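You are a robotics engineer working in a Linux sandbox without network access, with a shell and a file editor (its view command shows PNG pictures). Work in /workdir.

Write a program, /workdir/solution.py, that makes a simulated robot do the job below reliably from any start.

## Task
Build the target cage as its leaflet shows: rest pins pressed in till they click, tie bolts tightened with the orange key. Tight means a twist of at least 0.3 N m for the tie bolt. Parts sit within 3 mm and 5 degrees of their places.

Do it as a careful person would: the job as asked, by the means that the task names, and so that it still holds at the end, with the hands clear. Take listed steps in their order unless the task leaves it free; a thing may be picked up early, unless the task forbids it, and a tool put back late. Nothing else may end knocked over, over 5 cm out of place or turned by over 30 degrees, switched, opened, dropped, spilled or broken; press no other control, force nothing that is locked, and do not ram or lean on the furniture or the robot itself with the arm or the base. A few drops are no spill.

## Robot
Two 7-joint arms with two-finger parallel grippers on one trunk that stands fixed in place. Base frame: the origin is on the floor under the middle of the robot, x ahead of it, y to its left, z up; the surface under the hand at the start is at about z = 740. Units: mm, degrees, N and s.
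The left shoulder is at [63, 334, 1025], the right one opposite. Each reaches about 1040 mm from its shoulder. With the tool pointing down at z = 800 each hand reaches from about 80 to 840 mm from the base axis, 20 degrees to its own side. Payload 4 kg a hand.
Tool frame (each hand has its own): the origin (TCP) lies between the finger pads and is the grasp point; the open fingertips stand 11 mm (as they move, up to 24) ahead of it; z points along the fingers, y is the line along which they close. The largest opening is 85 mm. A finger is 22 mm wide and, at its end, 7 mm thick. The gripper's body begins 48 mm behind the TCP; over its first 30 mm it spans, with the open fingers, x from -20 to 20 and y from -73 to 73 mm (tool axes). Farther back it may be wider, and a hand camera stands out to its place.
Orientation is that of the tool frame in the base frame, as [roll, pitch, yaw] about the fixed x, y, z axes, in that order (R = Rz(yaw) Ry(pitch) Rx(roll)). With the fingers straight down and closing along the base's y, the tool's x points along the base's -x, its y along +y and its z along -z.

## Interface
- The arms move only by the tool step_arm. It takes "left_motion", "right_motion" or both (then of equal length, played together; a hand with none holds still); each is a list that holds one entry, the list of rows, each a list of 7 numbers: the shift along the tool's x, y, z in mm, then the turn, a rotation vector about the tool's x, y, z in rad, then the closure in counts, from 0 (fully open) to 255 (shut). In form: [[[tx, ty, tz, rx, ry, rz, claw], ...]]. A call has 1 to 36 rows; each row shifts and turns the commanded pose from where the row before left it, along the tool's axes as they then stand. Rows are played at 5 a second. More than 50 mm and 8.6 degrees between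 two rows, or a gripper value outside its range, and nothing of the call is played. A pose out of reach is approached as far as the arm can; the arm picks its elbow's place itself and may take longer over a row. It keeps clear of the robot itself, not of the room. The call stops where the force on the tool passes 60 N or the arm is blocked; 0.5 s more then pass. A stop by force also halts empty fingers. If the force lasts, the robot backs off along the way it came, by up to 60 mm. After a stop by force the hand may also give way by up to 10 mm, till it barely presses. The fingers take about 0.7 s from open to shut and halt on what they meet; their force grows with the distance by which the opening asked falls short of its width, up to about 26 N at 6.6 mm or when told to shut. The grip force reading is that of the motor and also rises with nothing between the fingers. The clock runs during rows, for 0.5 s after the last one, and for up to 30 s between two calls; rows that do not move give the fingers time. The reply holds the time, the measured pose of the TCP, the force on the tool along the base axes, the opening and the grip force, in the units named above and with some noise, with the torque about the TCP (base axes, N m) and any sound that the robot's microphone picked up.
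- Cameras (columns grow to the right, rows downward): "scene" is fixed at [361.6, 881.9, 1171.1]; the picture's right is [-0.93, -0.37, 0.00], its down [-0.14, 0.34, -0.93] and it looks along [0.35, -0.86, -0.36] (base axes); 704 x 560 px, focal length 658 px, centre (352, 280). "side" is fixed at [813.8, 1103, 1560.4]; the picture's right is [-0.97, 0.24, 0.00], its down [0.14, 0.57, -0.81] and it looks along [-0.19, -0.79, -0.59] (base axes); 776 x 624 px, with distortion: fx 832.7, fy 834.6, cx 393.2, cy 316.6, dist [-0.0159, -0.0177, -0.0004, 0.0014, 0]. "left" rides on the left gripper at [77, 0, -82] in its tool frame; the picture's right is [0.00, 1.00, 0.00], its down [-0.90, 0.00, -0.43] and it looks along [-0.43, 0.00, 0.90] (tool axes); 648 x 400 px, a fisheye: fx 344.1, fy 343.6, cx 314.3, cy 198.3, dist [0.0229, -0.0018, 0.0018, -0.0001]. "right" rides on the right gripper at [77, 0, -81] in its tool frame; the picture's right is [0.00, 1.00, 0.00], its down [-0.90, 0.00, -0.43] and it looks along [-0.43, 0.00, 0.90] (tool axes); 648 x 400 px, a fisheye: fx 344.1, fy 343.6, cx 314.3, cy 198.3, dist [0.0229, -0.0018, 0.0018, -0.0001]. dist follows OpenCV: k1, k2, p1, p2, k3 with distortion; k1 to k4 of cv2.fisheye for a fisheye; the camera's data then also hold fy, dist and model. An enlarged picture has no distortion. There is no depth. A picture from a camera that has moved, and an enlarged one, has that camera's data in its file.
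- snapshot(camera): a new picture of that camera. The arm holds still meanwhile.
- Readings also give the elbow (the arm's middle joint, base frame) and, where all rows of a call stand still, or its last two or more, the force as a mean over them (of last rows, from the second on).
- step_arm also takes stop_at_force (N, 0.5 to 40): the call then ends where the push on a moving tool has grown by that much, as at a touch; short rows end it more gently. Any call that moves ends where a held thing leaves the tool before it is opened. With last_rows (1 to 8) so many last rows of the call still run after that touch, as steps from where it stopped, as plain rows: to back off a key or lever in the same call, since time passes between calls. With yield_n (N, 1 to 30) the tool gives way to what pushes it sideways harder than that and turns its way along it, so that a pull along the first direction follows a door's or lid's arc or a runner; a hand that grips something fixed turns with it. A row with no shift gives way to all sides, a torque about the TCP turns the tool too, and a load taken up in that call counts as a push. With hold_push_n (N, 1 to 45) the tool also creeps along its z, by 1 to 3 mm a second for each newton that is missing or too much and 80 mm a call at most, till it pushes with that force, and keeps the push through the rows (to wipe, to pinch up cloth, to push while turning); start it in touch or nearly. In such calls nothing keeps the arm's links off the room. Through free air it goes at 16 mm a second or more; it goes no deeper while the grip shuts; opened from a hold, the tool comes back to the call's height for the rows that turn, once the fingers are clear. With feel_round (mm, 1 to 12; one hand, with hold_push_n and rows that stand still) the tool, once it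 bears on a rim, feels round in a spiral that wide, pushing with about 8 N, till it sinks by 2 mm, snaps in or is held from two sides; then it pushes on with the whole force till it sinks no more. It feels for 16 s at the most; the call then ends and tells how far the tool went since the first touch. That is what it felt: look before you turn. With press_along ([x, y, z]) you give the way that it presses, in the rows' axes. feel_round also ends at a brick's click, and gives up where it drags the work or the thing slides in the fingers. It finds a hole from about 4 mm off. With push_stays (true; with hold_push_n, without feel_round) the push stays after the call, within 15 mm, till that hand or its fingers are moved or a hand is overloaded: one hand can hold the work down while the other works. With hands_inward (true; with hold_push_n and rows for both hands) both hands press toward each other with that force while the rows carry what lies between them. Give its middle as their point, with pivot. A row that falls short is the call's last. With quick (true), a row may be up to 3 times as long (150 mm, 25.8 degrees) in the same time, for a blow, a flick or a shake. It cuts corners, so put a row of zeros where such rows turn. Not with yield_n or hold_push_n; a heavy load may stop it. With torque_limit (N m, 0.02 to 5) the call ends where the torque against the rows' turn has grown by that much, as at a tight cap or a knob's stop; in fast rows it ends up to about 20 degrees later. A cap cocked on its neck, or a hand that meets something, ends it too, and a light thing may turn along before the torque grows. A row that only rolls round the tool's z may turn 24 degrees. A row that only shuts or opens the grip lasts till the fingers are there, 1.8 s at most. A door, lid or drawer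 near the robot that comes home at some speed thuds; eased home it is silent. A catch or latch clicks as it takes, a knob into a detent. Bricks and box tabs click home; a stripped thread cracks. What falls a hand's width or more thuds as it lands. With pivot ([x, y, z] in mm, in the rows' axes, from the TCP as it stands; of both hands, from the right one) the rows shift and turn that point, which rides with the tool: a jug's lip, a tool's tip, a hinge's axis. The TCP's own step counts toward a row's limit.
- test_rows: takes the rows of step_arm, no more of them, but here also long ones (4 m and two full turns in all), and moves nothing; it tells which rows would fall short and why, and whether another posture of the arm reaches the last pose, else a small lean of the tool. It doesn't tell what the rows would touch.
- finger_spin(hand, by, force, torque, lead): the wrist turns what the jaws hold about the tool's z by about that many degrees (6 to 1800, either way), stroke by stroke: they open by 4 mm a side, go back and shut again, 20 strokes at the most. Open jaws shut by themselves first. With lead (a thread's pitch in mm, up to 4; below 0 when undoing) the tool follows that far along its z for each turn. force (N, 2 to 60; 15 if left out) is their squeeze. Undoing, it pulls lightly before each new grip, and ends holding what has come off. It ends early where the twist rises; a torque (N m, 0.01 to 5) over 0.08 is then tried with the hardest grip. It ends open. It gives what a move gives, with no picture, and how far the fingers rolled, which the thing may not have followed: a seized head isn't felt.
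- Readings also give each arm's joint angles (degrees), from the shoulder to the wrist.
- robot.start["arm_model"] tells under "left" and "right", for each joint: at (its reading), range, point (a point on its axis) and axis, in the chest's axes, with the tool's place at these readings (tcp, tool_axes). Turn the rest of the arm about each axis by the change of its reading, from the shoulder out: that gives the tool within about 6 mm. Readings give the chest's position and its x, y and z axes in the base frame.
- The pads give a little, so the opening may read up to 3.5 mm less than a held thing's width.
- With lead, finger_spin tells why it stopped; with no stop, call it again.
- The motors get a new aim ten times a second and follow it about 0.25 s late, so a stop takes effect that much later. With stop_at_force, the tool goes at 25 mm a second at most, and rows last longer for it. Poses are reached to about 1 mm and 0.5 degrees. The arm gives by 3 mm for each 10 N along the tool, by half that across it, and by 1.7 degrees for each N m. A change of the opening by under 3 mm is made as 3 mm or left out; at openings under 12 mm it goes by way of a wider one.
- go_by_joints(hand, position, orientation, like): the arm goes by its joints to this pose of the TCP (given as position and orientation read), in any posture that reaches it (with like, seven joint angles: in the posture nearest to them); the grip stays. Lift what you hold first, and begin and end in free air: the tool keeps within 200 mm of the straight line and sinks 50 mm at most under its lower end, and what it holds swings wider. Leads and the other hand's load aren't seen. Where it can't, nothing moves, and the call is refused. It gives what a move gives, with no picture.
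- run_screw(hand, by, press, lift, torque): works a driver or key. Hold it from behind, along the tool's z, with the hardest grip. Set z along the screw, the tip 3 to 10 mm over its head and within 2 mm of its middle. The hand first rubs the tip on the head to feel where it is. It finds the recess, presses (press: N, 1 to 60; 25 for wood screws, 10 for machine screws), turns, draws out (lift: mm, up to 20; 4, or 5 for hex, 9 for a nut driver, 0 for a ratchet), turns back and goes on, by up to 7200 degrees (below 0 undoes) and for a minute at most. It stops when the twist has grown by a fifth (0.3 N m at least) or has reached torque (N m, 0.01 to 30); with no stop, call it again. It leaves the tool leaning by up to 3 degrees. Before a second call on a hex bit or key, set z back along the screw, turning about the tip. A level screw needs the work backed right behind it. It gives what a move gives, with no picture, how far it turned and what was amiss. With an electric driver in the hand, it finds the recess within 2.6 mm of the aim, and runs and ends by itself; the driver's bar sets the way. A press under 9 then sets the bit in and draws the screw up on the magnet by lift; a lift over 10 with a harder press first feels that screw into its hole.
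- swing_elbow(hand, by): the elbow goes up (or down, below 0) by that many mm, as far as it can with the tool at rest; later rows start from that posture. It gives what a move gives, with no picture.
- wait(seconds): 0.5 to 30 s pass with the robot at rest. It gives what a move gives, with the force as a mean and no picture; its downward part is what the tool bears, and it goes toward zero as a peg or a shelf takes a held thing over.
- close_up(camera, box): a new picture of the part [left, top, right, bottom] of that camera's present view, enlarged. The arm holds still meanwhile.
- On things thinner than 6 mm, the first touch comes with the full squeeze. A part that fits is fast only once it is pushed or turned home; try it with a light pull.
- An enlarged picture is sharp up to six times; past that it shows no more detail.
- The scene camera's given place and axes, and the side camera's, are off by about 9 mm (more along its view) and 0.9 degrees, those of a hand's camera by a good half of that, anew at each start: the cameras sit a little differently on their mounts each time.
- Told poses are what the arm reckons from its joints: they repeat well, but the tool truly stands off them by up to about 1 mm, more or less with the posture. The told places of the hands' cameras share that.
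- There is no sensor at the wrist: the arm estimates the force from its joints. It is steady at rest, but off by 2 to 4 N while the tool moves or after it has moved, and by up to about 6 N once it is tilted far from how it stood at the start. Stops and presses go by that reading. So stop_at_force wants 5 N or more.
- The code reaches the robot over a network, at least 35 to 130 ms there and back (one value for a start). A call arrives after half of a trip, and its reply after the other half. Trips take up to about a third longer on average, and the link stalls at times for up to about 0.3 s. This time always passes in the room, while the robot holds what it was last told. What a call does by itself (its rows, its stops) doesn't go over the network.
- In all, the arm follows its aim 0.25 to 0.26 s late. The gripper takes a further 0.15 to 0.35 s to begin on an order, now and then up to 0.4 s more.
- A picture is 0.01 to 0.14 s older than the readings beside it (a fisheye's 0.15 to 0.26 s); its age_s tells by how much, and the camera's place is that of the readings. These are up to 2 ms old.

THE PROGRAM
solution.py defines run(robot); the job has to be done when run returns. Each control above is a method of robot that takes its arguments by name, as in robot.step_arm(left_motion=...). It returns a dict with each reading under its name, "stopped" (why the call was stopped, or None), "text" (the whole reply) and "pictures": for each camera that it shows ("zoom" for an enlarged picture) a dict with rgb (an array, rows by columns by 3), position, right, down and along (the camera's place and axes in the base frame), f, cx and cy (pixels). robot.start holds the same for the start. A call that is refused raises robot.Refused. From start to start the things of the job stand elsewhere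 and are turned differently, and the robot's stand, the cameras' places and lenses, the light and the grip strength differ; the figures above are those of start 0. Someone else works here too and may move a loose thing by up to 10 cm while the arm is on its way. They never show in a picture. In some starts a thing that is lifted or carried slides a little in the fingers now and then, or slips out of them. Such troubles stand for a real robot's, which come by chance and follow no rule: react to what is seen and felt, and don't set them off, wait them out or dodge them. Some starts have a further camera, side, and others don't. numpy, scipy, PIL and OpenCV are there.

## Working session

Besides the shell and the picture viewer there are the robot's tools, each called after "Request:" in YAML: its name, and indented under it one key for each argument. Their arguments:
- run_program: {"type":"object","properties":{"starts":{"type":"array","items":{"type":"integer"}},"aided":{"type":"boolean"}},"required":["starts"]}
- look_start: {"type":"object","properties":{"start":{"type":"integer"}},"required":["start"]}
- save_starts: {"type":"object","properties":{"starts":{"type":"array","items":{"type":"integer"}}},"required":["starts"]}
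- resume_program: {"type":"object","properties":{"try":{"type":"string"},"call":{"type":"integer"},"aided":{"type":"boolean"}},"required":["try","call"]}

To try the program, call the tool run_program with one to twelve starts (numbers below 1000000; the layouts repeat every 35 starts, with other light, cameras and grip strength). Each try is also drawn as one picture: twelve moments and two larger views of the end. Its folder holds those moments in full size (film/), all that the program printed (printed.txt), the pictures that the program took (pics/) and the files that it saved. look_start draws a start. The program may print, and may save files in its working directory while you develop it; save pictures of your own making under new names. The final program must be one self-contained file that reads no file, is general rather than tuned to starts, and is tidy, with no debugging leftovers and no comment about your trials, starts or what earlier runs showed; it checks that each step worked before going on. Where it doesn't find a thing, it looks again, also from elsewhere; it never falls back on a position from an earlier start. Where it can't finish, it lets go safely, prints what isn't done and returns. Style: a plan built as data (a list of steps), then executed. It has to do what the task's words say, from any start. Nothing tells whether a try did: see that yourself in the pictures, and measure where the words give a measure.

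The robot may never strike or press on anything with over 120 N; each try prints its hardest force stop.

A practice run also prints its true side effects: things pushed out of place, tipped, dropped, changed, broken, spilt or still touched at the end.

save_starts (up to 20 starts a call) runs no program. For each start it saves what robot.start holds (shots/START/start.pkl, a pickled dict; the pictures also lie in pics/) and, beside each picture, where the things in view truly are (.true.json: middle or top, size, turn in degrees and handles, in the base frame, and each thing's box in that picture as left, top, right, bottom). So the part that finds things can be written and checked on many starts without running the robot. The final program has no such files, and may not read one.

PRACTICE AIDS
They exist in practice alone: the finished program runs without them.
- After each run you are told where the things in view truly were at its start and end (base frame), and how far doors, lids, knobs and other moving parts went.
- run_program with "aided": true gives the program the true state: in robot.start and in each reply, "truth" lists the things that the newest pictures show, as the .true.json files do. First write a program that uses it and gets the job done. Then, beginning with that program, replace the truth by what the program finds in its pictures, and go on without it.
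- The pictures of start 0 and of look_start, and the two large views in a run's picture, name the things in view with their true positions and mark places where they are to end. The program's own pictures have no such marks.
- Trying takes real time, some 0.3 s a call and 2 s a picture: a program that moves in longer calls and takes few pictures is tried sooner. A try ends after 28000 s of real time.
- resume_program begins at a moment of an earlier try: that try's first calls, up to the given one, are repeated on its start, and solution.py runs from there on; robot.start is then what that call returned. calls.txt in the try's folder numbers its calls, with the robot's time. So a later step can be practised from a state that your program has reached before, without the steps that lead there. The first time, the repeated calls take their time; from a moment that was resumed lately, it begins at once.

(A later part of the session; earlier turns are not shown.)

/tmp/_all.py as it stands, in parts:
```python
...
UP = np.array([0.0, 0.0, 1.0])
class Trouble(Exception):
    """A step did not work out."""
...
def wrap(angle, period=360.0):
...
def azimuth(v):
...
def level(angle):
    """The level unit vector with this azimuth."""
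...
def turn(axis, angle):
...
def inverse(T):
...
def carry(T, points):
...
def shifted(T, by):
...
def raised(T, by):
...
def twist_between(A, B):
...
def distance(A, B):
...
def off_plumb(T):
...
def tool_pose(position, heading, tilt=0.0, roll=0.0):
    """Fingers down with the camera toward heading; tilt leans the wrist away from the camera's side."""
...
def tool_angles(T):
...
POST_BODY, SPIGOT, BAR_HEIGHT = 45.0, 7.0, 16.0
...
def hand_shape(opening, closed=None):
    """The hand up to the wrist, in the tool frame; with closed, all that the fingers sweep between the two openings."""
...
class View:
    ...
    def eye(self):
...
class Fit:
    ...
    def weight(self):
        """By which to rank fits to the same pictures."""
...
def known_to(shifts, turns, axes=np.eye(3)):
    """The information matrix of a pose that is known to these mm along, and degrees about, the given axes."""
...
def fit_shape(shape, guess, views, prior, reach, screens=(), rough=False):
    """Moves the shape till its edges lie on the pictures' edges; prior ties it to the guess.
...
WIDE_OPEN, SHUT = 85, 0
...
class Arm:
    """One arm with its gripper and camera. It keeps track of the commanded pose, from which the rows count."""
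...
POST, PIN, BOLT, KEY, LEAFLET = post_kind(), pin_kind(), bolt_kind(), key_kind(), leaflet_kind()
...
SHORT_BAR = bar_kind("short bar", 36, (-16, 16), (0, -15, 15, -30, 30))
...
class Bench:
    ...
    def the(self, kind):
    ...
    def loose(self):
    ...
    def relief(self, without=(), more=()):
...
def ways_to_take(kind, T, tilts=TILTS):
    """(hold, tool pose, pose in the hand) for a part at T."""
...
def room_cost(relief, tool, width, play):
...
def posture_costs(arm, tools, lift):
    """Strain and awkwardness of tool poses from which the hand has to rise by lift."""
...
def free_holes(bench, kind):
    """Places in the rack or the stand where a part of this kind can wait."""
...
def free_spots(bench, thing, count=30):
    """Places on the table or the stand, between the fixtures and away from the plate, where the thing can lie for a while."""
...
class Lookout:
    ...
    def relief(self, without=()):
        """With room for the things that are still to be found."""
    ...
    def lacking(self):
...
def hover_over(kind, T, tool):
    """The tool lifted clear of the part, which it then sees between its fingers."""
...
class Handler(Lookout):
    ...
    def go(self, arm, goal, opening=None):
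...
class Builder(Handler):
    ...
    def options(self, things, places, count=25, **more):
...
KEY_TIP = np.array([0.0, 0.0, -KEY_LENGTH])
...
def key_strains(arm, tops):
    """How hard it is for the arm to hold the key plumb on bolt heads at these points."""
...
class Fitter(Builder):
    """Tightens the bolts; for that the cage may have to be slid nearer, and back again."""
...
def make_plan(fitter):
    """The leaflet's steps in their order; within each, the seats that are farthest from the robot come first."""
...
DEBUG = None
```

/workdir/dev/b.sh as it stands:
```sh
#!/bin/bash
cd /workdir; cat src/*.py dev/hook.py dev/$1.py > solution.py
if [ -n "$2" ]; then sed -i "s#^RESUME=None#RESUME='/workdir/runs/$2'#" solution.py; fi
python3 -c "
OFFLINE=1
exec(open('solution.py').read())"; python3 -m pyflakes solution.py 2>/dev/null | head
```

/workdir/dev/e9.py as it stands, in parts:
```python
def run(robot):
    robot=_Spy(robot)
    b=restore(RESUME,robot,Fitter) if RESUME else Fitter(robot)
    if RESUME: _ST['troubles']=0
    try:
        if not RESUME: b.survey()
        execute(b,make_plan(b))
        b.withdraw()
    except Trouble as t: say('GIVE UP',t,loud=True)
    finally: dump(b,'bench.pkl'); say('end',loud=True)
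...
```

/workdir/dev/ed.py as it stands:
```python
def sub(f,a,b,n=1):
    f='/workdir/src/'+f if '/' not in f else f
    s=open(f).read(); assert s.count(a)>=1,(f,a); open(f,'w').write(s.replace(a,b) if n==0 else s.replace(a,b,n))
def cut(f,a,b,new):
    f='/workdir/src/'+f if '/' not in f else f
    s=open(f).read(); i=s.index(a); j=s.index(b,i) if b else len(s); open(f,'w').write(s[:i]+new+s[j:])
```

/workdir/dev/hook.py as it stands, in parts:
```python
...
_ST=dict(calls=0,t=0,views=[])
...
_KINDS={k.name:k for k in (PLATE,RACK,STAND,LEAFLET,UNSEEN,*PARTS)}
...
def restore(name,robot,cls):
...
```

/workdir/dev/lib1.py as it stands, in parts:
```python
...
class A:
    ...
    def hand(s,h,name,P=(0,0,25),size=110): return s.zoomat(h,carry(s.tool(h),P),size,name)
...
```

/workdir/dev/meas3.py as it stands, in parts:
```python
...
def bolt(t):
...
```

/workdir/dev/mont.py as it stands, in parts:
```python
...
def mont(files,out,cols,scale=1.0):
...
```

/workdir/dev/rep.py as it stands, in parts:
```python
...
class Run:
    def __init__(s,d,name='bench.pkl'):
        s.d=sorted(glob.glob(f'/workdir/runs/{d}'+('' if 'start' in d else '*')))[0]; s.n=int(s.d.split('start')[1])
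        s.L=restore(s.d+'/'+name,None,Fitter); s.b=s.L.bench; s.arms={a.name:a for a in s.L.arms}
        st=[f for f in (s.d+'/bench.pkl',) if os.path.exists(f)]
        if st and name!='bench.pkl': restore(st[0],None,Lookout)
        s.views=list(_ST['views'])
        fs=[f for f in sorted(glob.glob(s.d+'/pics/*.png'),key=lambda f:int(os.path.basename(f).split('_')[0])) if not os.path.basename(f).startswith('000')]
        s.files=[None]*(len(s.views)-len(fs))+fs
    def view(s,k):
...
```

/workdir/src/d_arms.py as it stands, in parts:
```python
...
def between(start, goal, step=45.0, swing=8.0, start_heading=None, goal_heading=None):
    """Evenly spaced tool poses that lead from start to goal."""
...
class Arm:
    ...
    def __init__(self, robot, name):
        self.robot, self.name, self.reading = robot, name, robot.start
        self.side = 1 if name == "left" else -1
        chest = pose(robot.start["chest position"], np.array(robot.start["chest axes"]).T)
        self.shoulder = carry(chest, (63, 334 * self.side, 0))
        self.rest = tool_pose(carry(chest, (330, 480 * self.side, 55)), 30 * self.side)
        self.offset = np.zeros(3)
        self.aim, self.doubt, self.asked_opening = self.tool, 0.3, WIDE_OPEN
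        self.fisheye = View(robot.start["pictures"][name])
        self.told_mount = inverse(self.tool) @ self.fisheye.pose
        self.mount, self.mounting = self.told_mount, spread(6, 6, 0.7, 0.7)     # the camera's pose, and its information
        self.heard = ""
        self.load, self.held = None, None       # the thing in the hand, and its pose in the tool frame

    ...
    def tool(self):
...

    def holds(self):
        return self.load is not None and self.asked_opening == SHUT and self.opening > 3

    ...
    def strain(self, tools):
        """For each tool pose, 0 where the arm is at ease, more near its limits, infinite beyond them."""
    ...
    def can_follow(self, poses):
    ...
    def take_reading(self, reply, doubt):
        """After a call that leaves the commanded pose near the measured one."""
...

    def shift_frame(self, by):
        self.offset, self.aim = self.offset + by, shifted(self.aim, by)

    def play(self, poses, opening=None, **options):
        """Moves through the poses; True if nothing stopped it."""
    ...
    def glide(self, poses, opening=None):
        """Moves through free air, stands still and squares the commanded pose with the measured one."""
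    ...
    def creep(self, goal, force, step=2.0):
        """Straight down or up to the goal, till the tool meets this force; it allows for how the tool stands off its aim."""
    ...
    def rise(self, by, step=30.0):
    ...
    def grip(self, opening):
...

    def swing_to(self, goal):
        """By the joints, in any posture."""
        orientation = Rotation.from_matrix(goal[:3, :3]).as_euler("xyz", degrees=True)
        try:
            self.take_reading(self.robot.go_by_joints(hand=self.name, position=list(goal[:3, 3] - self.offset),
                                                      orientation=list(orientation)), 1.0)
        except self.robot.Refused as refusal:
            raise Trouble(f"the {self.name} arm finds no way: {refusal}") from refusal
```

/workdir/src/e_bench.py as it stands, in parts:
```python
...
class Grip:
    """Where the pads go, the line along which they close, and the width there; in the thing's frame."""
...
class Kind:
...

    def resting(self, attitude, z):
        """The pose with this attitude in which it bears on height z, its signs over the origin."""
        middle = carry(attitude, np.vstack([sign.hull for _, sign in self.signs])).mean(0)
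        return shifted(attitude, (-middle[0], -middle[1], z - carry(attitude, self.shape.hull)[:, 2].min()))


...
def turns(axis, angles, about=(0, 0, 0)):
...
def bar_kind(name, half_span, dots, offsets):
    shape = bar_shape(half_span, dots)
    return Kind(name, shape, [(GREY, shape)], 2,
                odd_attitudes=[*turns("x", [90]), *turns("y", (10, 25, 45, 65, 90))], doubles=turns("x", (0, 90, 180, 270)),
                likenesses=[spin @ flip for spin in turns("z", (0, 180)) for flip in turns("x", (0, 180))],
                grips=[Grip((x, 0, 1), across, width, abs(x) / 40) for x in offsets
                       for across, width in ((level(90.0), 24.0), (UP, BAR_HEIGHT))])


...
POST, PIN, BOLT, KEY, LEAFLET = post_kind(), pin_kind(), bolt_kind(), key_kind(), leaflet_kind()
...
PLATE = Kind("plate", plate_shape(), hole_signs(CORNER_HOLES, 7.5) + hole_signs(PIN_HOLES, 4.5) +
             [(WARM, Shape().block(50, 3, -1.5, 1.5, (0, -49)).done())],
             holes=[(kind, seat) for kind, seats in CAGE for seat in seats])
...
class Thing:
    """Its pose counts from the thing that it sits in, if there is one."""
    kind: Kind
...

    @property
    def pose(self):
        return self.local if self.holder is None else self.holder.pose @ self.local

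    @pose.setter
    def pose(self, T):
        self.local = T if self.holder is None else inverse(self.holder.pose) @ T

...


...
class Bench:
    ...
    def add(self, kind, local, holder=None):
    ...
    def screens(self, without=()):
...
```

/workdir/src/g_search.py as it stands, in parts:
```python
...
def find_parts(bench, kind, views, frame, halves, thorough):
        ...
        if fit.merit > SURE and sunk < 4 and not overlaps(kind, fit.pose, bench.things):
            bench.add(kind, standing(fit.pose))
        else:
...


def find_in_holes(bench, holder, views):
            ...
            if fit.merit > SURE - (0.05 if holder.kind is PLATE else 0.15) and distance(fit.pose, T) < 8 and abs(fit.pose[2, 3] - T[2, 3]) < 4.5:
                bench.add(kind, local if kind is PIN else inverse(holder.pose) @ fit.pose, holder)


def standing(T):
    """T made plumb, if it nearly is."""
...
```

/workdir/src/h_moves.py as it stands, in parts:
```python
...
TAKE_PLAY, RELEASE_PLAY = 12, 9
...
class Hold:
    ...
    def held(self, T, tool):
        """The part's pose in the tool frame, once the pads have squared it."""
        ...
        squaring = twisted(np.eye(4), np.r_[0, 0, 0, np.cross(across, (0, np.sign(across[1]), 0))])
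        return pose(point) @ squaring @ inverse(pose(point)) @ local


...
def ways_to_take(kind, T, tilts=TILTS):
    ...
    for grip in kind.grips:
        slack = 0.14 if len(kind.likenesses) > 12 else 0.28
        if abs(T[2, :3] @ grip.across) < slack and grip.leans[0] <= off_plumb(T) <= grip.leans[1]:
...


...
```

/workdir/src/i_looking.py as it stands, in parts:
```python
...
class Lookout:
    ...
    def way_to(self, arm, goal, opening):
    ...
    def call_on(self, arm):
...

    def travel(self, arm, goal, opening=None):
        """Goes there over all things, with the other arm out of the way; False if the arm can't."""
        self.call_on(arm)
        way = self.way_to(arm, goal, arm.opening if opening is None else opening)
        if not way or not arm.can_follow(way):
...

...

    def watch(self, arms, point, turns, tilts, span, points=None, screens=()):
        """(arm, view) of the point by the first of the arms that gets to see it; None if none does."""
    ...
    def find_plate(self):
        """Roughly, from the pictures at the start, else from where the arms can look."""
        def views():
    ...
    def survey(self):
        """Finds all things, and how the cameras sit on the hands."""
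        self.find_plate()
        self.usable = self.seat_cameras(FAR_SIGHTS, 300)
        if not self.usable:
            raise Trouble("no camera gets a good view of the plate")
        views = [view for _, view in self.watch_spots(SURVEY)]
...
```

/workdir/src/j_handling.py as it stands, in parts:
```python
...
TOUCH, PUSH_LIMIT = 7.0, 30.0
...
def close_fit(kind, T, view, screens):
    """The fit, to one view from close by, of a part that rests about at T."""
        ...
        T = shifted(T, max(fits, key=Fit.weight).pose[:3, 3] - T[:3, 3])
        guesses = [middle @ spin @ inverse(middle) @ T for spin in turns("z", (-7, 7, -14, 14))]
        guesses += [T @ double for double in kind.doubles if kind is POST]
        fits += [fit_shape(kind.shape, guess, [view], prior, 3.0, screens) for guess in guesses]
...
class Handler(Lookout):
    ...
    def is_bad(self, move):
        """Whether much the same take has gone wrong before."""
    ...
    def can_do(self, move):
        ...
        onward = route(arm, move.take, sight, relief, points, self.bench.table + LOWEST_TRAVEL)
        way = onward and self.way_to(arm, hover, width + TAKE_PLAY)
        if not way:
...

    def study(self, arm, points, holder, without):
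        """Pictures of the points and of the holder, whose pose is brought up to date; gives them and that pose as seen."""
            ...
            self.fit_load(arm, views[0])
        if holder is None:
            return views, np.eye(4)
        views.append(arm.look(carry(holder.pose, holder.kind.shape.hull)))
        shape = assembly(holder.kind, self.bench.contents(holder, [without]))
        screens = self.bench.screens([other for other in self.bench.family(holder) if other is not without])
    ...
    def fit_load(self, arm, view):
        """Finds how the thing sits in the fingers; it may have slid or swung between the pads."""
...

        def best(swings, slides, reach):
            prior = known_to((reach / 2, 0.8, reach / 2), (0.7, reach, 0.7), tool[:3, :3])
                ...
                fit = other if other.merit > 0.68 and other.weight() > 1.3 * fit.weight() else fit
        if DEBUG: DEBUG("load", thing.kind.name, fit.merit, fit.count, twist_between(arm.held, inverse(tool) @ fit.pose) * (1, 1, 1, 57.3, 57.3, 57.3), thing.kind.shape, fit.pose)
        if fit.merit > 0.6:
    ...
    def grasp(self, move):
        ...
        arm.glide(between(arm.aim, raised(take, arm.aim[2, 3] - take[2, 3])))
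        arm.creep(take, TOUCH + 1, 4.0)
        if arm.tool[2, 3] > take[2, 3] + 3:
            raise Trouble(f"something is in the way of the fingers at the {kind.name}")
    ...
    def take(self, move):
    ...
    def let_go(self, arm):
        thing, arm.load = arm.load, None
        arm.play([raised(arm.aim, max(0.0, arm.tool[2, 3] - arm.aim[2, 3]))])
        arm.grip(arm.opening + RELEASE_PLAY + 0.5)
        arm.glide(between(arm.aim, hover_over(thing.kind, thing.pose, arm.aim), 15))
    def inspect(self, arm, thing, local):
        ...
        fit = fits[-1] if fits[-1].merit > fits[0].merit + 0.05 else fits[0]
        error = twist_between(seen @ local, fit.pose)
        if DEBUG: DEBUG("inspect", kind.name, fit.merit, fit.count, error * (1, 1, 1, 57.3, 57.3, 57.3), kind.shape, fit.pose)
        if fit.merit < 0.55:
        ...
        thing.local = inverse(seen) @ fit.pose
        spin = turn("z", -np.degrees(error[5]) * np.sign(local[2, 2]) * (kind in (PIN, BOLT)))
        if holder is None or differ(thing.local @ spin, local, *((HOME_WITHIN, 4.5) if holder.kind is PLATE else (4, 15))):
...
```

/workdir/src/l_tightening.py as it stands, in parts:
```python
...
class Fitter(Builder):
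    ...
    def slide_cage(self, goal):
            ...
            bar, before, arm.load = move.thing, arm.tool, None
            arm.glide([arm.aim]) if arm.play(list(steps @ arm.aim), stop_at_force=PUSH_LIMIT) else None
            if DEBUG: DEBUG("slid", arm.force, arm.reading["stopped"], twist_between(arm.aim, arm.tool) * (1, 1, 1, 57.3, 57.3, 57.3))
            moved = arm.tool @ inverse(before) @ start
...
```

View /workdir/v/a.png

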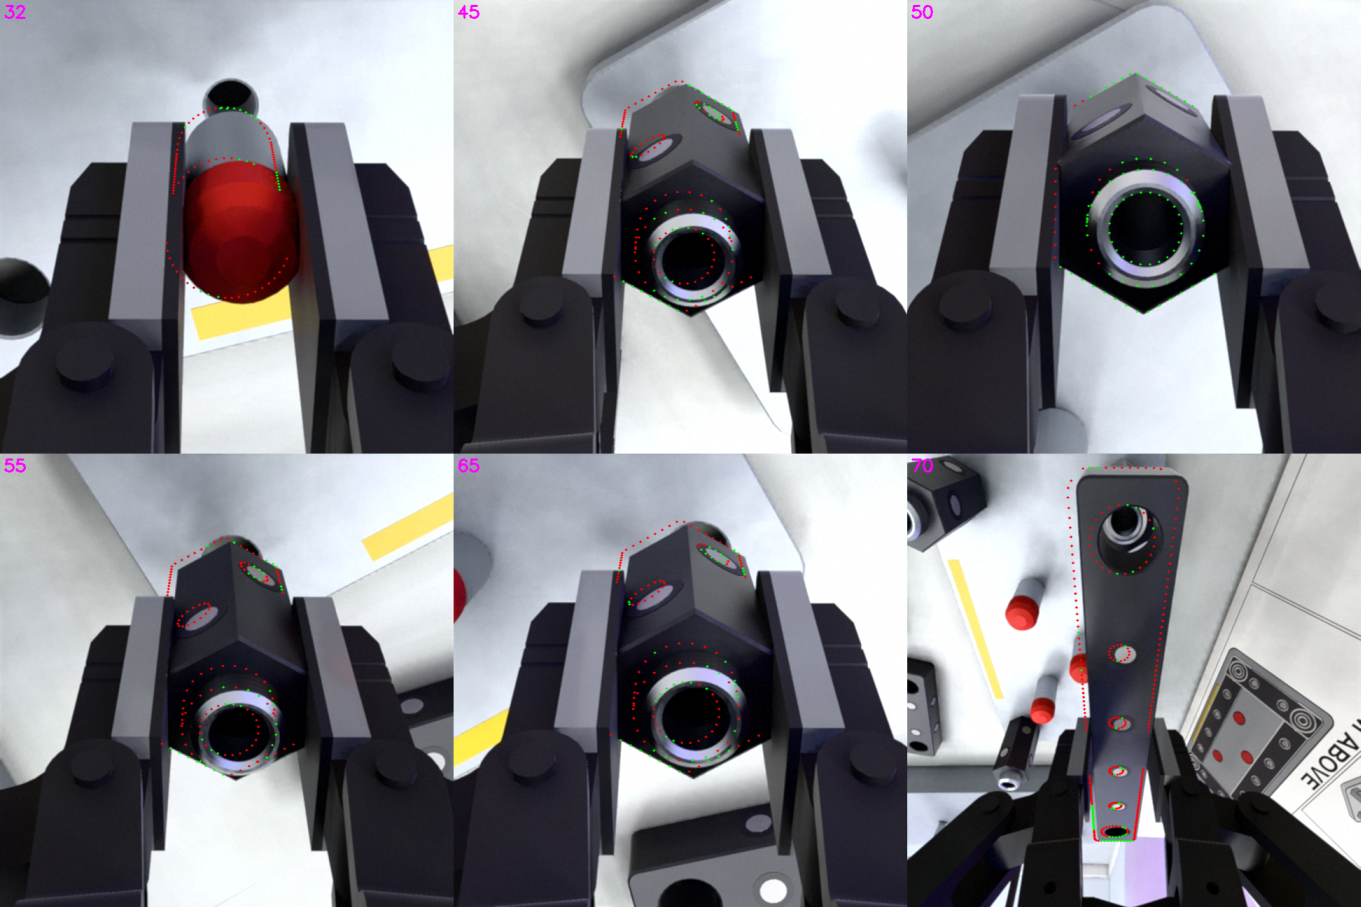

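```bash
cd /workdir/dev; cat > p.py <<'E'
from ed import *
# posture
sub('d_arms.py','self.rest = tool_pose(carry(chest, (330, 480 * self.side, 55)), 30 * self.side)',
 'self.rest = tool_pose(carry(chest, (423, 636 * self.side, 55)), 40 * self.side)')
sub('d_arms.py','''    def holds(self):''','''    @property
    def is_wound(self):
        """Whether the upper arm or the forearm is rolled far out of its easy posture."""
        joints = self.reading[self.name + "_joint angles"]
        return abs(joints[2]) > 45 or abs(joints[4]) > 75

    def holds(self):''')
cut('d_arms.py','    def swing_to(self, goal):',None,'''    def swing_to(self, goal):
        """By the joints, into the easy posture: the elbow up and in line with the hand."""
        orientation = Rotation.from_matrix(goal[:3, :3]).as_euler("xyz", degrees=True)
        outward = float(azimuth(goal[:3, 3] - self.shoulder))
        easy = [-self.side * outward, 22, 0, 83, 0, 85, -self.side * wrap(tool_angles(goal)[0] - outward)]
        try:
            self.take_reading(self.robot.go_by_joints(hand=self.name, position=list(goal[:3, 3] - self.offset),
                                                      orientation=list(orientation), like=easy), 1.0)
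        except self.robot.Refused as refusal:
            raise Trouble(f"the {self.name} arm finds no way: {refusal}") from refusal
''')
cut('i_looking.py','    def travel(self','    def watch(self','''    def can_reach(self, arm, goal, opening, onward=()):
        """The way to the goal, if the arm can follow it and then the onward poses; it unwinds the arm if that helps."""
        if not self.way_to(arm, goal, opening):
            return None
        self.call_on(arm)
        for _ in range(2):
            way = self.way_to(arm, goal, opening)
            if way and arm.can_follow([*way, *onward]):
                return way
            if not arm.is_wound or distance(arm.aim, arm.rest) < 5:
                break
            self.unwind(arm)
        return None

    def travel(self, arm, goal, opening=None):
        """Goes there over all things, with the other arm out of the way; False if the arm can't."""
        way = self.can_reach(arm, goal, arm.opening if opening is None else opening)
        if not way:
            return False
        if not arm.glide(way, opening) and (arm.reading["stopped"] or distance(arm.aim, goal) > 25 or
                                            not arm.glide(between(arm.aim, goal, 10, 3))):
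            raise Trouble(f"the {arm.name} arm did not get through: {arm.reading['stopped'] or 'it fell short'}")
        return True

    def park(self, arm):
        if distance(arm.aim, arm.rest) > 5:
            way = self.way_to(arm, arm.rest, arm.opening)
            if not (way and arm.can_follow(way) and arm.glide(way)) or arm.is_wound:
                self.unwind(arm)

    def unwind(self, arm):
        """Back to the resting pose and the easy posture by the joints, from high up."""
        height = self.bench.table + 330 - arm.aim[2, 3]
        if height > 5:
            inward = level(azimuth(arm.shoulder - arm.aim[:3, 3]))
            highs = [shifted(arm.aim, UP * height + inward * pull) for pull in (0, 60, 120, 180)]
            arm.rise(min(height, 80))
            arm.glide(between(arm.aim, next((T for T in highs if np.isfinite(arm.strain(T))), highs[-1])))
        if DEBUG: DEBUG("unwind", arm.name, arm.reading[arm.name + "_joint angles"], arm.aim[:3, 3])
        arm.swing_to(arm.rest)
        if DEBUG: DEBUG("unwound", arm.name, arm.reading[arm.name + "_joint angles"])

''')
cut('j_handling.py','        way = onward and self.way_to(arm, hover','    def study(','''        return bool(onward and self.can_reach(arm, hover, width + TAKE_PLAY, [move.take, *onward[1], move.put]))

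''')
cut('l_tightening.py','            self.call_on(arm)\n            way = self.way_to','                break\n        else:','''            onward = [*(steps[::6] @ move.take), raised(move.put, 50)]
            if not self.is_bad(move) and self.can_reach(arm, hover, move.hold.grip.width + TAKE_PLAY, onward):
''')
sub('l_tightening.py','''            arm.glide([arm.aim]) if arm.play(list(steps @ arm.aim), stop_at_force=PUSH_LIMIT) else None
''','''            if arm.play(list(steps @ arm.aim), stop_at_force=PUSH_LIMIT):
                arm.glide([arm.aim])
''')
sub('i_looking.py','''        self.find_plate()
''','''        self.find_plate()
        for arm in self.arms:
            self.unwind(arm)
''')
# fits
sub('h_moves.py','return pose(point) @ squaring @ inverse(pose(point)) @ local','return pose(point * (1, 0, 1)) @ squaring @ inverse(pose(point)) @ local')
sub('e_bench.py','''grips=[Grip((x, 0, 1), across, width, abs(x) / 40) for x in offsets
                       for across, width in ((level(90.0), 24.0), (UP, BAR_HEIGHT))])''','''grips=[Grip((x, 0, 0), across, width, abs(x) / 40) for x in offsets
                       for across, width in ((level(90.0), 24.0), (UP, BAR_HEIGHT))])''')
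cut('j_handling.py','        def best(swings','        if DEBUG: DEBUG("load"','''        def best(held, swings, slides, sides, reach):
            prior = known_to((reach / 2, 1.0, reach / 2), (0.7, reach, 0.7), tool[:3, :3])
            guesses = [tool @ pose(shift) @ pivot @ turn("y", swing) @ inverse(pivot) @ held
                       for swing, *shift in itertools.product(swings, slides[:3], sides, slides)]
            return max((fit_shape(thing.kind.shape, guess, [view], prior, reach) for guess in guesses), key=Fit.weight)

        fit = best(arm.held, [0], [0], (0, -1, 1), 1.6 if thing.kind is PIN else 2.5)
        side = (inverse(tool) @ fit.pose - arm.held)[1, 3]
        for doubtful, swings, slides in ((0.6 if thing.kind is PIN else 0.82, (0, -6, 6), (0, -4, 4)),
                                         (0.6, range(-60, 61, 10), (0, -8, 8, -16, 16))):
            if fit.merit < doubtful:
                other = best(arm.held, swings, slides, [side], 4.0)
                fit = other if other.merit > 0.68 and other.weight() > 1.3 * fit.weight() else fit
''')
sub('j_handling.py','''        guesses = [middle @ spin @ inverse(middle) @ T for spin in turns("z", (-7, 7, -14, 14))]
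''','''        spins = (0,) if kind.is_round and off_plumb(T) < 10 else (-7, 7, -14, 14)
        guesses = [middle @ spin @ inverse(middle) @ T for spin in turns("z", spins)]
''')
sub('e_bench.py','''    def resting(self''','''    @property
    def is_round(self):
        return len(self.likenesses) > 12

    def resting(self''')
sub('h_moves.py','0.14 if len(kind.likenesses) > 12 else 0.28','0.14 if kind.is_round else 0.28')
sub('j_handling.py','(kind in (PIN, BOLT)))','kind.is_round)')
sub('j_handling.py','''        arm.creep(take, TOUCH + 1, 4.0)
''','''        if not arm.creep(take, TOUCH + 1, 4.0) and arm.tool[2, 3] > take[2, 3] + 1:
            if DEBUG: DEBUG("early", arm.reading["stopped"], arm.force, arm.tool[:3, 3] - take[:3, 3])
            arm.rise(4)
            arm.creep(take, TOUCH + 4, 3.0)
''')
sub('j_handling.py','''        thing, arm.load = arm.load, None
        arm.play(''','''        thing, arm.load = arm.load, None
        arm.centre_camera()
        arm.play(''')
sub('d_arms.py','''    def shift_frame(self''','''    def centre_camera(self):
        """What was held lay midway between the pads; if it seemed not to, the camera sits a little to one side."""
        self.mount = shifted(self.mount, (0, -0.5 * np.clip(self.held[1, 3], -2, 2), 0))

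    def shift_frame(self''')
sub('j_handling.py','''        error = twist_between(seen @ local, fit.pose)
''','''        if holder is None:
            fit = close_fit(kind, local, views[0], self.bench.screens([thing]))
        error = twist_between(seen @ local, fit.pose)
''')
sub('g_search.py','bench.add(kind, standing(fit.pose))','bench.add(kind, raised(standing(fit.pose), sunk * (sunk > -3)))')
sub('g_search.py','''                bench.add(kind, local if kind is PIN else inverse(holder.pose) @ fit.pose, holder)''','''                found = raised(fit.pose, (T - fit.pose)[2, 3] * (holder.kind is not PLATE))
                bench.add(kind, local if kind is PIN else inverse(holder.pose) @ found, holder)''')
E
python3 p.py; ./b.sh e9
cat > t28.py <<'E'
from rep import *
import sys,rep
from rep import _ST,_KINDS
for d in sys.argv[1:]:
    r=Run(d)
    for n,k,name,T in list(_ST['fits']):
        if k!='load': continue
        v=r.view(n); arm=v.arm; arm.load=Thing(_KINDS[name],T); arm.held=inverse(v.tool)@T; arm.held[1,3]=0
        arm.reading=dict(arm.reading); arm.reading[arm.name+'_grip_width']=r.views[n][3]
        rep.DEBUG=lambda k,*a: print(d,n,arm.name,a[0],'%.2f'%a[1],a[2],a[3])
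        r.L.fit_load(arm,v)
E
python3 t28.py 019_start3 019_start1 019_start24 019_start42 | cut -c5-
```

```text
start3 26 left rest pin 0.99 81 [ 0.06  1.5  -0.11 -0.03 -0.08 -0.01]
start3 32 left rest pin 0.95 80 [-0.22  1.44 -0.23  0.06 -0.3   0.02]
start3 40 left rest pin 0.95 73 [-0.11  1.5  -0.32 -0.1  -0.07 -0.04]
start3 45 left post 0.95 157 [-0.58  1.54 -0.36 -0.06 -0.17  0.02]
start3 50 left post 0.94 96 [-0.16  1.47  0.11 -0.1  -0.16 -0.02]
start3 55 left post 0.89 143 [-0.66  1.49 -0.34  0.08 -0.54  0.03]
start3 65 left post 0.92 147 [-0.71  1.52 -0.31 -0.06 -0.29 -0.02]
start3 70 left long bar 0.88 250 [-0.43  1.49 -0.13  0.08  0.26  0.11]
start3 75 right long bar 0.97 222 [-0.04 -0.14 -0.01 -0.01  0.04 -0.  ]
start3 81 right long bar 0.98 207 [-0.09 -0.18 -0.   -0.01  0.1   0.02]
start3 86 left post 0.84 130 [-0.49  1.62 -0.3   0.07 -0.22  0.12]
start3 91 left post 0.86 84 [-0.4   1.66 -0.63  0.11  0.11  0.05]
start3 96 left post 0.85 100 [-2.61  1.41  0.2  -0.02 -1.85 -0.02]
start3 101 right short bar 0.95 161 [-0.06 -0.16  0.    0.03  0.05 -0.01]
start1 27 left rest pin 0.92 73 [-0.07  0.7   0.08 -0.06  0.   -0.03]
start1 29 left rest pin 0.97 78 [ 0.09  0.68 -0.06  0.05 -0.05  0.02]
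start1 35 left rest pin 0.90 70 [-0.03  0.7   0.2   0.18 -0.14  0.07]
start1 37 left rest pin 0.91 70 [-0.1   0.66  0.03  0.06  0.55  0.02]
start1 39 left rest pin 0.90 70 [ 0.14  0.68 -0.07  0.12 -0.16  0.05]
start1 45 left rest pin 0.81 76 [ 0.04  0.22  0.1   0.   -0.2   0.  ]
start1 47 left rest pin 0.79 74 [ 0.01  0.14  0.03 -0.03 -0.1  -0.01]
start1 56 left rest pin 0.95 61 [-0.    0.29  0.06 -0.06 -0.26 -0.03]
start1 66 left rest pin 0.79 46 [ 0.11  0.6  -0.11  0.02  0.04  0.01]
start24 29 left rest pin 0.91 89 [ 0.02  0.04 -0.02 -0.18  0.02 -0.06]
start24 36 left rest pin 0.98 75 [ 0.09  0.22 -0.15  0.19  0.01  0.05]
start24 41 left rest pin 0.91 91 [ 0.05  0.31  0.   -0.06 -0.07 -0.02]
start24 46 left post 0.89 122 [ 0.21  0.05 -0.24 -0.1   0.1   0.02]
start24 51 left post 0.95 99 [ 0.    0.27 -0.02  0.06  0.03  0.03]
start24 56 left post 0.88 125 [ 0.11  0.18 -0.15 -0.02 -0.04 -0.04]
start24 61 left post 0.82 82 [-0.12 -0.04  0.04  0.17 -0.22  0.15]
start24 66 left long bar 0.98 198 [ 0.03  0.02 -0.01  0.04 -0.04  0.02]
start24 71 left long bar 0.98 209 [ 0.05  0.03 -0.08 -0.01 -0.06  0.01]
start24 80 right post 0.77 86 [-0.54 -1.38 -0.76 -0.03  0.21 -0.03]
start42 25 left long bar 0.96 210 [-0.01 -0.42  0.   -0.02  0.   -0.  ]
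start42 28 left long bar 0.97 205 [-0.03 -0.43  0.04 -0.02  0.04 -0.  ]
start42 31 left long bar 0.97 209 [-0.02 -0.43  0.04  0.04  0.02  0.02]
start42 34 left long bar 0.97 206 [-0.02 -0.41  0.01 -0.02  0.02 -0.01]
start42 37 left long bar 0.97 203 [-0.02 -0.41  0.    0.04  0.01  0.02]
start42 43 left rest pin 0.96 113 [ 0.08 -0.24 -0.11  0.11 -0.11  0.01]
start42 48 left rest pin 0.96 87 [ 0.08 -0.35 -0.1  -0.1  -0.22 -0.02]
start42 53 left rest pin 0.98 74 [ 0.17 -0.4  -0.09 -0.09 -0.17 -0.03]
start42 58 left post 0.92 155 [-0.09 -0.4   0.14 -0.18  0.13 -0.03]
start42 63 left post 0.85 142 [ 0.26 -0.37 -0.35 -0.06 -0.19  0.06]
start42 68 left post 0.81 133 [ 0.09 -0.41 -0.18  0.02 -0.03  0.07]
start42 73 left post 0.89 133 [ 0.09 -0.31 -0.13  0.14 -0.08 -0.04]
start42 78 left long bar 0.96 217 [-0.   -0.39  0.05 -0.03 -0.01  0.  ]
start42 83 left long bar 0.99 228 [-0.02 -0.44  0.02 -0.03  0.02 -0.02]
start42 88 left post 0.81 123 [ 0.2  -0.36 -0.08 -0.03  0.18  0.07]
start42 93 left post 0.87 143 [ 0.06 -0.31 -0.07 -0.18 -0.06 -0.03]
start42 98 left post 0.87 150 [-0.13 -0.4   0.16 -0.16  0.08  0.01]
start42 103 left post 0.87 143 [-0.06 -0.51  0.14 -0.04  0.12  0.06]
start42 109 left short bar 0.86 145 [ 0.   -0.52 -0.03  0.04 -0.09  0.  ]
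```

```bash
cd /workdir/dev; cat > mock.py <<'E'
"""Planner mock: no vision, no physics."""
from rep import *
import rep,sys,time
class MockRobot:
    class Refused(Exception): pass
def _play(self,poses,opening=None,**k):
    self.asked_opening=self.asked_opening if opening is None else opening
    self.aim=poses[-1]; R=self.reading=dict(self.reading)
    R[self.name+'_position']=self.aim[:3,3]-self.offset; R[self.name+'_orientation']=Rotation.from_matrix(self.aim[:3,:3]).as_euler('xyz',degrees=True)
    R[self.name+'_joint angles']=[0,22,0,83,0,85,-self.side*wrap(tool_angles(self.aim)[0]-azimuth(self.aim[:3,3]-self.shoulder))]
    R[self.name+'_grip_width']=self.asked_opening if self.asked_opening else self.mock_width; R['stopped']=None
    return True
Arm.play=_play; Arm.can_follow=lambda s,p:True; Arm.swing_to=lambda s,g:s.play([g]); Arm.look=lambda s,p=None:None
class Mock(Fitter):
    def study(s,arm,points,holder,without): return [None],np.eye(4) if holder is None else holder.pose
    def grasp(s,move):
        arm,thing=move.arm,move.thing
        s.go(arm,hover_over(thing.kind,thing.pose,move.take),move.hold.grip.width+TAKE_PLAY); arm.mock_width=move.hold.grip.width
        arm.play([move.take],SHUT); arm.load,arm.held=thing,move.hold.held(thing.pose,move.take); s.focus=thing.pose[:3,3]
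        s.note=f'{thing.kind.name} {arm.name[0]} {thing.pose[:2,3].round()} lean {off_plumb(thing.pose):.0f} tilt {move.hold.tilt:.0f} cost {move.cost:.1f}'
        return True
    def lower(s,arm,tool,entry,clicks): arm.play([tool]); return True
    def inspect(s,arm,thing,local):
        thing.seated=thing.holder is s.bench.the(PLATE); s.n+=1
        if s.loud>1 or (s.loud and not thing.seated): print('   ',s.note,'->',thing.holder.kind.name if thing.holder else 'table',thing.pose[:2,3].round())
        s.costs.append(float(s.note.split()[-1]))
    def turn_key(s,arm,bolt):
        top=bolt.pose[:3,3]; tool=tool_pose((0,0,0),azimuth(top-arm.shoulder)); s.go(arm,shifted(tool,top+UP*14-carry(tool@arm.held,KEY_TIP))); bolt.tight=True
        if s.loud>1: print('    tight',arm.name,key_strains(arm,top[None]))
    def slide_cage(s,goal):
        d=(goal-s.bench.the(PLATE).pose)[:2,3].round(); Fitter.slide_cage(s,goal); s.slides.append(d.tolist())
        if s.loud: print('    slide',d,s.note)
rep.check_fixture=lambda *a:True
def mock(d,name='bench.pkl',loud=1,draw=None):
    d=sorted(glob.glob(f'/workdir/runs/{d}'))[0]
    m=restore(d+'/'+name,MockRobot(),Mock); m.loud,m.n,m.slides,m.costs,m.bad_takes=loud,0,[],[],[]; rep.DEBUG=None
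    for a in m.arms: a.load=None; a.mock_width=20; a.rest=tool_pose(a.shoulder+(360,302*a.side,55),40*a.side); a.play([a.rest],85)
    plan=make_plan(m); t=time.process_time(); res='ok'; slow=0
    try:
        while step:=next((s for s in plan if not s.is_done()),None):
            if not step.moves_left: raise Trouble('loops')
            step.moves_left-=1; t1=time.process_time(); step.advance(); slow=max(slow,time.process_time()-t1)
    except Trouble as e: res=f'FAIL {step.title}: {e}'
    print(os.path.basename(d),res,'moves',m.n,'slides',m.slides,'worst %.1f'%max(m.costs,default=0),'cpu %.0f slowest %.0f'%(time.process_time()-t,slow),flush=True)
    return m
def plan_view(m,tools=(),sc=1.1):
    b=m.bench; c=m.home[:3,3]; im=np.full((int(560*sc),int(860*sc),3),255,np.uint8)
    px=lambda P:np.c_[(430-(P[:,1]-c[1]-50))*sc,(260-(P[:,0]-c[0]))*sc].astype(np.int32)
    cv2.polylines(im,[cv2.convexHull(px(np.vstack(b.ground)))],True,(200,255,200),1)
    for t in sorted(b.things,key=lambda t:t.pose[2,3]):
        for k in t.kind.shape.corners: cv2.polylines(im,[cv2.convexHull(px(carry(t.pose,k)))],True,(0,0,0) if t.kind.grips else (160,160,160),1)
    for T,w in tools:
        for k in hand_shape(round(w)).corners: cv2.polylines(im,[cv2.convexHull(px(carry(T,k)))],True,(0,0,255),1)
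    return im
if __name__=='__main__':
    ims=[plan_view(mock(d,loud=int(sys.argv[1])),sc=0.75) for d in sys.argv[2:]]
    mont(ims,'/workdir/v/a.png',2,1)
E
python3 mock.py 2 019_start24 019_start3 019_start42 019_start1
```

```text
019_start24 FAIL leaflet step 5: post 2 of 4: there is no way to bring a post to its seat moves 0 slides [] worst 0.0 cpu 3 slowest 0
019_start3 FAIL leaflet step 5: post 4 of 4: there is no way to bring a post to its seat moves 0 slides [] worst 0.0 cpu 1 slowest 0
019_start42 FAIL leaflet step 6: short bar 2 of 2: there is no way to bring a short bar to its seat moves 0 slides [] worst 0.0 cpu 1 slowest 0
019_start1 FAIL leaflet step 2: rest pin 3 of 3: there is no way to bring a rest pin to its seat moves 0 slides [] worst 0.0 cpu 1 slowest 0
```

View /workdir/v/a.png

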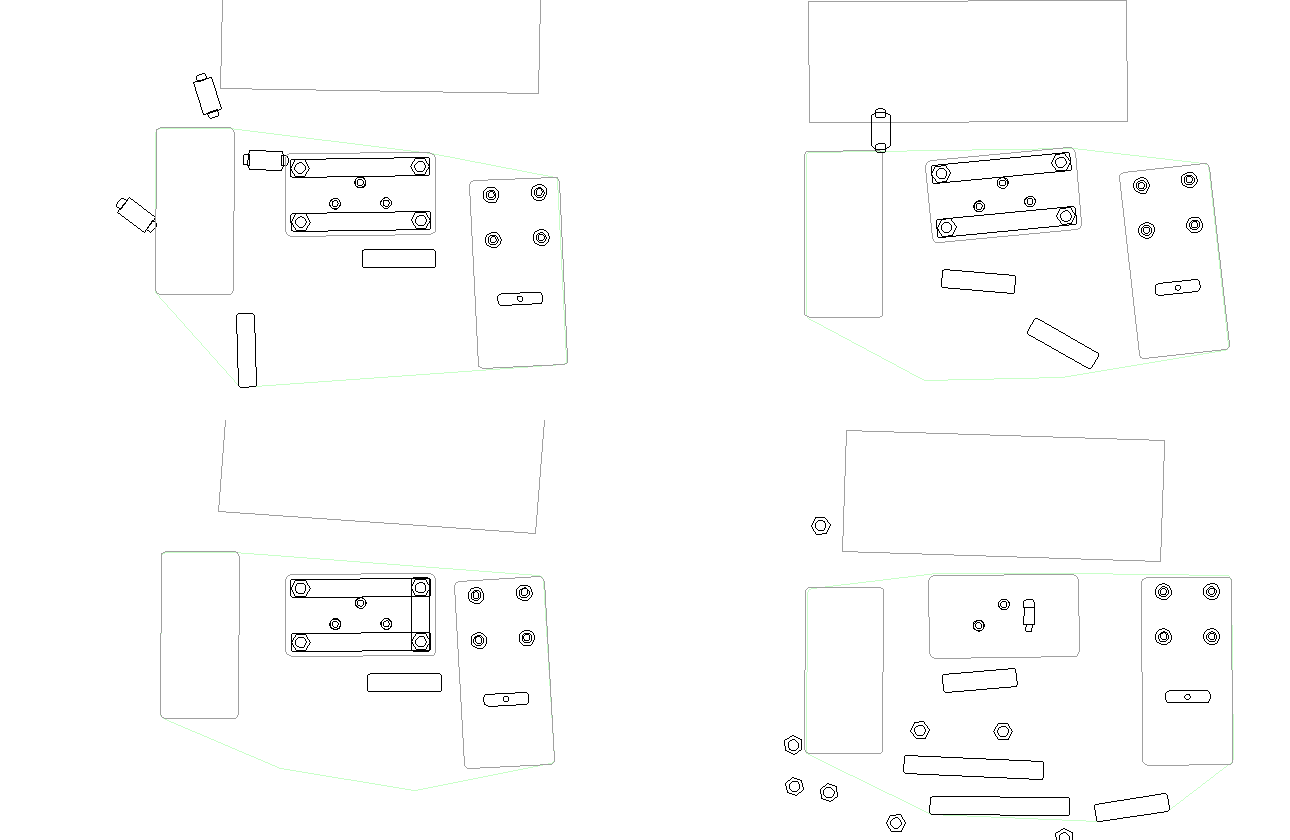

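```bash
cd /workdir/dev; cat > t29.py <<'E'
from mock import *
for d,kind in (('019_start24',POST),('019_start3',POST),('019_start42',SHORT_BAR),('019_start1',PIN)):
    m=mock(d,loud=0); b=m.bench
    for th in [t for t in b.loose() if t.kind is kind]:
        ways=list(ways_to_take(kind,th.pose)); rel=b.relief([th])
        print(' ',th.pose[:3,3].round(),'lean %.0f'%off_plumb(th.pose),len(ways))
        if not ways: continue
        takes=np.array([w[1] for w in ways]); room=np.array([room_cost(rel,w[1],w[0].grip.width,TAKE_PLAY) for w in ways])
        for arm in m.usable:
            pc=posture_costs(arm,takes,45); ok=np.isfinite(pc+room)
            print('    ',arm.name,'posture',np.isfinite(pc).sum(),'room',np.isfinite(room).sum(),'both',ok.sum(),sorted({(round(tool_angles(takes[k])[0]),int(ways[k][0].tilt)) for k in np.flatnonzero(ok)})[:22])
        holes=free_holes(b,kind); spots=free_spots(b,th)
        print('     holes',len(holes),len(m.options([th],holes)),'spots',len(spots),len(m.options([th],spots)) if spots else 0)
E
python3 t29.py
```

```text
019_start24 FAIL leaflet step 5: post 2 of 4: there is no way to bring a post to its seat moves 0 slides [] worst 0.0 cpu 3 slowest 0
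  [844. 257. 749.] lean 90 144
     right posture 0 room 0 both 0 []
     left posture 23 room 0 both 0 []
     holes 192 0 spots 60 0
  [685. 352. 750.] lean 90 144
     right posture 8 room 0 both 0 []
     left posture 110 room 0 both 0 []
     holes 192 0 spots 60 0
  [758. 180. 753.] lean 82 166
     right posture 6 room 1 both 0 []
     left posture 71 room 1 both 1 [(89, -15)]
     holes 192 0 spots 60 0
019_start3 FAIL leaflet step 5: post 4 of 4: there is no way to bring a post to its seat moves 0 slides [] worst 0.0 cpu 1 slowest 0
  [779. 228. 758.] lean 65 120
     right posture 3 room 11 both 0 []
     left posture 39 room 11 both 2 [(0, 15), (0, 20)]
     holes 192 0 spots 60 0
019_start42 FAIL leaflet step 6: short bar 2 of 2: there is no way to bring a short bar to its seat moves 0 slides [] worst 0.0 cpu 1 slowest 0
  [475. -97. 748.] lean 0 160
     right posture 160 room 0 both 0 []
     left posture 137 room 0 both 0 []
     holes 0 0 spots 60 0
019_start1 FAIL leaflet step 2: rest pin 3 of 3: there is no way to bring a rest pin to its seat moves 0 slides [] worst 0.0 cpu 1 slowest 0
  [735. -17. 763.] lean 89 32
     right posture 7 room 6 both 0 []
     left posture 7 room 6 both 0 []
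     holes 72 0 spots 60 0
```

```bash
cd /workdir/dev; python3 - <<'E'
from ed import *
sub('/workdir/dev/mock.py',"    plan=make_plan(m); t=","""    for t in m.bench.loose():
        sunk=m.bench.table-carry(t.pose,t.kind.shape.hull)[:,2].min()
        if t.holder is None and sunk>-3: t.pose=raised(t.pose,sunk)
    plan=make_plan(m); t=""")
sub('/workdir/dev/mock.py',"    m=restore(","    if name=='first': name=min(glob.glob('ck*.pkl',root_dir=d),key=lambda f:int(f[2:-4]))\n    m=restore(")
sub('/workdir/dev/mock.py',"mock(d,loud=int(sys.argv[1]))","mock(d,'first',loud=int(sys.argv[1]))")
E
python3 mock.py 2 019_start42 019_start24;  python3 mock.py 1  019_start3  019_start1 018_start0
```

```text
    rest pin l [ 382. -193.] lean 0 tilt 10 cost 0.0 -> plate [581. -38.]
    rest pin l [ 384. -237.] lean 0 tilt 15 cost 0.0 -> plate [554. -72.]
    rest pin l [ 387. -281.] lean 0 tilt 15 cost 0.0 -> plate [553.  -4.]
    post l [548. 242.] lean 0 tilt 15 cost 0.0 -> plate [ 602. -117.]
    post l [690. 237.] lean 0 tilt 10 cost 0.0 -> plate [600.  43.]
    post l [637.  96.] lean 0 tilt 10 cost 0.0 -> plate [ 530. -118.]
    post l [390. 104.] lean 0 tilt 10 cost 0.0 -> plate [528.  42.]
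    long bar l [358. -24.] lean 0 tilt 15 cost 0.0 -> plate [601. -37.]
    long bar l [429. -29.] lean 0 tilt 0 cost 0.1 -> plate [529. -38.]
    post l [406. 223.] lean 0 tilt 15 cost 0.3 -> plate [ 602. -117.]
    post l [451. 251.] lean 0 tilt 10 cost 0.0 -> plate [600.  43.]
    post l [391. 177.] lean 0 tilt 10 cost 0.1 -> plate [ 530. -118.]
    post l [332. 163.] lean 0 tilt -5 cost 0.3 -> plate [528.  42.]
    short bar l [480.  39.] lean 0 tilt 25 cost 2.8 -> plate [ 566. -118.]
019_start42 FAIL leaflet step 6: short bar 2 of 2: there is no way to bring a short bar to its seat moves 14 slides [] worst 2.8 cpu 14 slowest 2
    rest pin l [ 503. -161.] lean 0 tilt 20 cost 0.0 -> plate [728.  54.]
    rest pin l [ 501. -117.] lean 0 tilt 15 cost 0.0 -> plate [699.  88.]
    rest pin l [ 505. -205.] lean 0 tilt 20 cost 0.1 -> plate [700.  20.]
    post l [691. 187.] lean 0 tilt 20 cost 0.0 -> plate [747. 134.]
    post l [623. 187.] lean 0 tilt 25 cost 0.2 -> plate [748. -26.]
    post l [530. 336.] lean 0 tilt 10 cost 0.0 -> plate [675. 134.]
    post l [849. 359.] lean 0 tilt 25 cost 0.4 -> plate [676. -26.]
    long bar l [570.  23.] lean 0 tilt 25 cost 1.3 -> plate [748.  54.]
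    long bar l [512.  43.] lean 0 tilt 20 cost 0.1 -> plate [676.  54.]
    post r [818. -30.] lean 0 tilt 25 cost 1.9 -> plate [747. 134.]
    post l [757. 180.] lean 84 tilt -35 cost 2.7 -> plate [748. -26.]
    post l [685. 352.] lean 90 tilt -20 cost 2.6 -> plate [675. 134.]
    post l [844. 257.] lean 90 tilt 35 cost 1.1 -> table [772. 294.]
019_start24 FAIL leaflet step 5: post 4 of 4: the post can't be brought to its place as it sits in the fingers moves 13 slides [] worst 2.7 cpu 12 slowest 1
    post l [779. 228.] lean 65 tilt 25 cost 0.4 -> table [654. 282.]
    slide [-205.  -44.] long bar r [658.  59.] lean 0 tilt 20 cost 0.4
    key r [ 570. -168.] lean 0 tilt 0 cost 0.1 -> rack [ 570. -167.]
    slide [205.  44.] long bar r [452.  16.] lean 0 tilt 20 cost 0.4
019_start3 ok moves 21 slides [[-205.0, -44.0], [205.0, 44.0]] worst 2.8 cpu 18 slowest 1
019_start1 FAIL leaflet step 5: post 4 of 4: there is no way to bring a post to its seat moves 12 slides [] worst 2.1 cpu 12 slowest 1
    short bar l [581.  69.] lean 0 tilt 10 cost 0.3 -> table [581. 329.]
    post l [754. 235.] lean 89 tilt -10 cost 1.5 -> table [501. 229.]
018_start0 FAIL leaflet step 5: post 4 of 4: there is no way to bring a post to its seat moves 14 slides [] worst 1.7 cpu 14 slowest 1
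```

```bash
cd /workdir/dev; cat t21.py; ls ../runs/014_start5 ../runs/018_start0 | head -40; python3 - <<'E'
from rep import *
for d in sorted(glob.glob('/workdir/runs/014*')):
    try:
        m=restore(d+'/bench.pkl',None,Fitter); print(d[-12:],len(m.bench.things),[k.name for k in m.lacking()],m.home is not None,len(getattr(m.bench,'ground',[])),[a.name for a in m.usable], sorted(m.__dict__), sorted(m.arms[0].__dict__) if d.endswith('t0') else '')
    except Exception as e: print(d,repr(e))
E
```

```text
from rep import *
import rep
for name in sys.argv[1:]:
    r=Run(name); V=[r.view(k) for k in range(10,20)]
    b=Bench(); b.table=r.b.table; b.add(PLATE,r.L.home); log=[]
    def D(k,*a):
        if isinstance(k,Kind) and a[0]: log.append((k,a[0],a[2]))
    rep.DEBUG=D
    for th in (False,True):
        t0=time.time(); review(b,V,r.L.bench_frame(),th); miss={k.name:b.missing(k) for k in (RACK,LEAFLET,STAND,*PARTS) if b.missing(k)}
        print(name,th,miss,'%.0fs'%(time.time()-t0),end=' | ')
        if not miss: break
    T=[np.array(t['centre']) for t in lay.things(r.n%35) if 'post' in t['name']]
    ok=lambda f:min(np.linalg.norm(f.pose[:3,3]-c) for c in T)<6
    print('true',sorted(float(round(f.merit,2)) for k,s,f in log if k is POST and ok(f) and f.merit>.5)[:4],'false',sorted(float(round(f.merit,2)) for k,s,f in log if k is POST and not ok(f))[-2:])
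../runs/014_start5:
calls.txt
film
film.png
pics
printed.txt
solution.py

../runs/018_start0:
bench.pkl
calls.txt
ck118.pkl
ck138.pkl
ck158.pkl
ck178.pkl
ck201.pkl
ck241.pkl
ck311.pkl
film
film.png
log.txt
pics
printed.txt
solution.py
/workdir/runs/014_start0 FileNotFoundError(2, 'No such file or directory')
/workdir/runs/014_start10 FileNotFoundError(2, 'No such file or directory')
/workdir/runs/014_start12 FileNotFoundError(2, 'No such file or directory')
/workdir/runs/014_start13 FileNotFoundError(2, 'No such file or directory')
/workdir/runs/014_start17 FileNotFoundError(2, 'No such file or directory')
/workdir/runs/014_start2 FileNotFoundError(2, 'No such file or directory')
/workdir/runs/014_start24 FileNotFoundError(2, 'No such file or directory')
/workdir/runs/014_start26 FileNotFoundError(2, 'No such file or directory')
/workdir/runs/014_start28 FileNotFoundError(2, 'No such file or directory')
/workdir/runs/014_start33 FileNotFoundError(2, 'No such file or directory')
/workdir/runs/014_start34 FileNotFoundError(2, 'No such file or directory')
/workdir/runs/014_start5 FileNotFoundError(2, 'No such file or directory')
```

```bash
cd /workdir/dev; sed 's/        execute(b,make_plan(b))/        dump(b,"ck0.pkl")/; /b.withdraw/d' e9.py > e10.py; cat e10.py; ./b.sh e10
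```

```text
def run(robot):
    robot=_Spy(robot)
    b=restore(RESUME,robot,Fitter) if RESUME else Fitter(robot)
    if RESUME: _ST['troubles']=0
    try:
        if not RESUME: b.survey()
        dump(b,"ck0.pkl")
    except Trouble as t: say('GIVE UP',t,loud=True)
    finally: dump(b,'bench.pkl'); say('end',loud=True)
RESUME=None
MAXT=3
```

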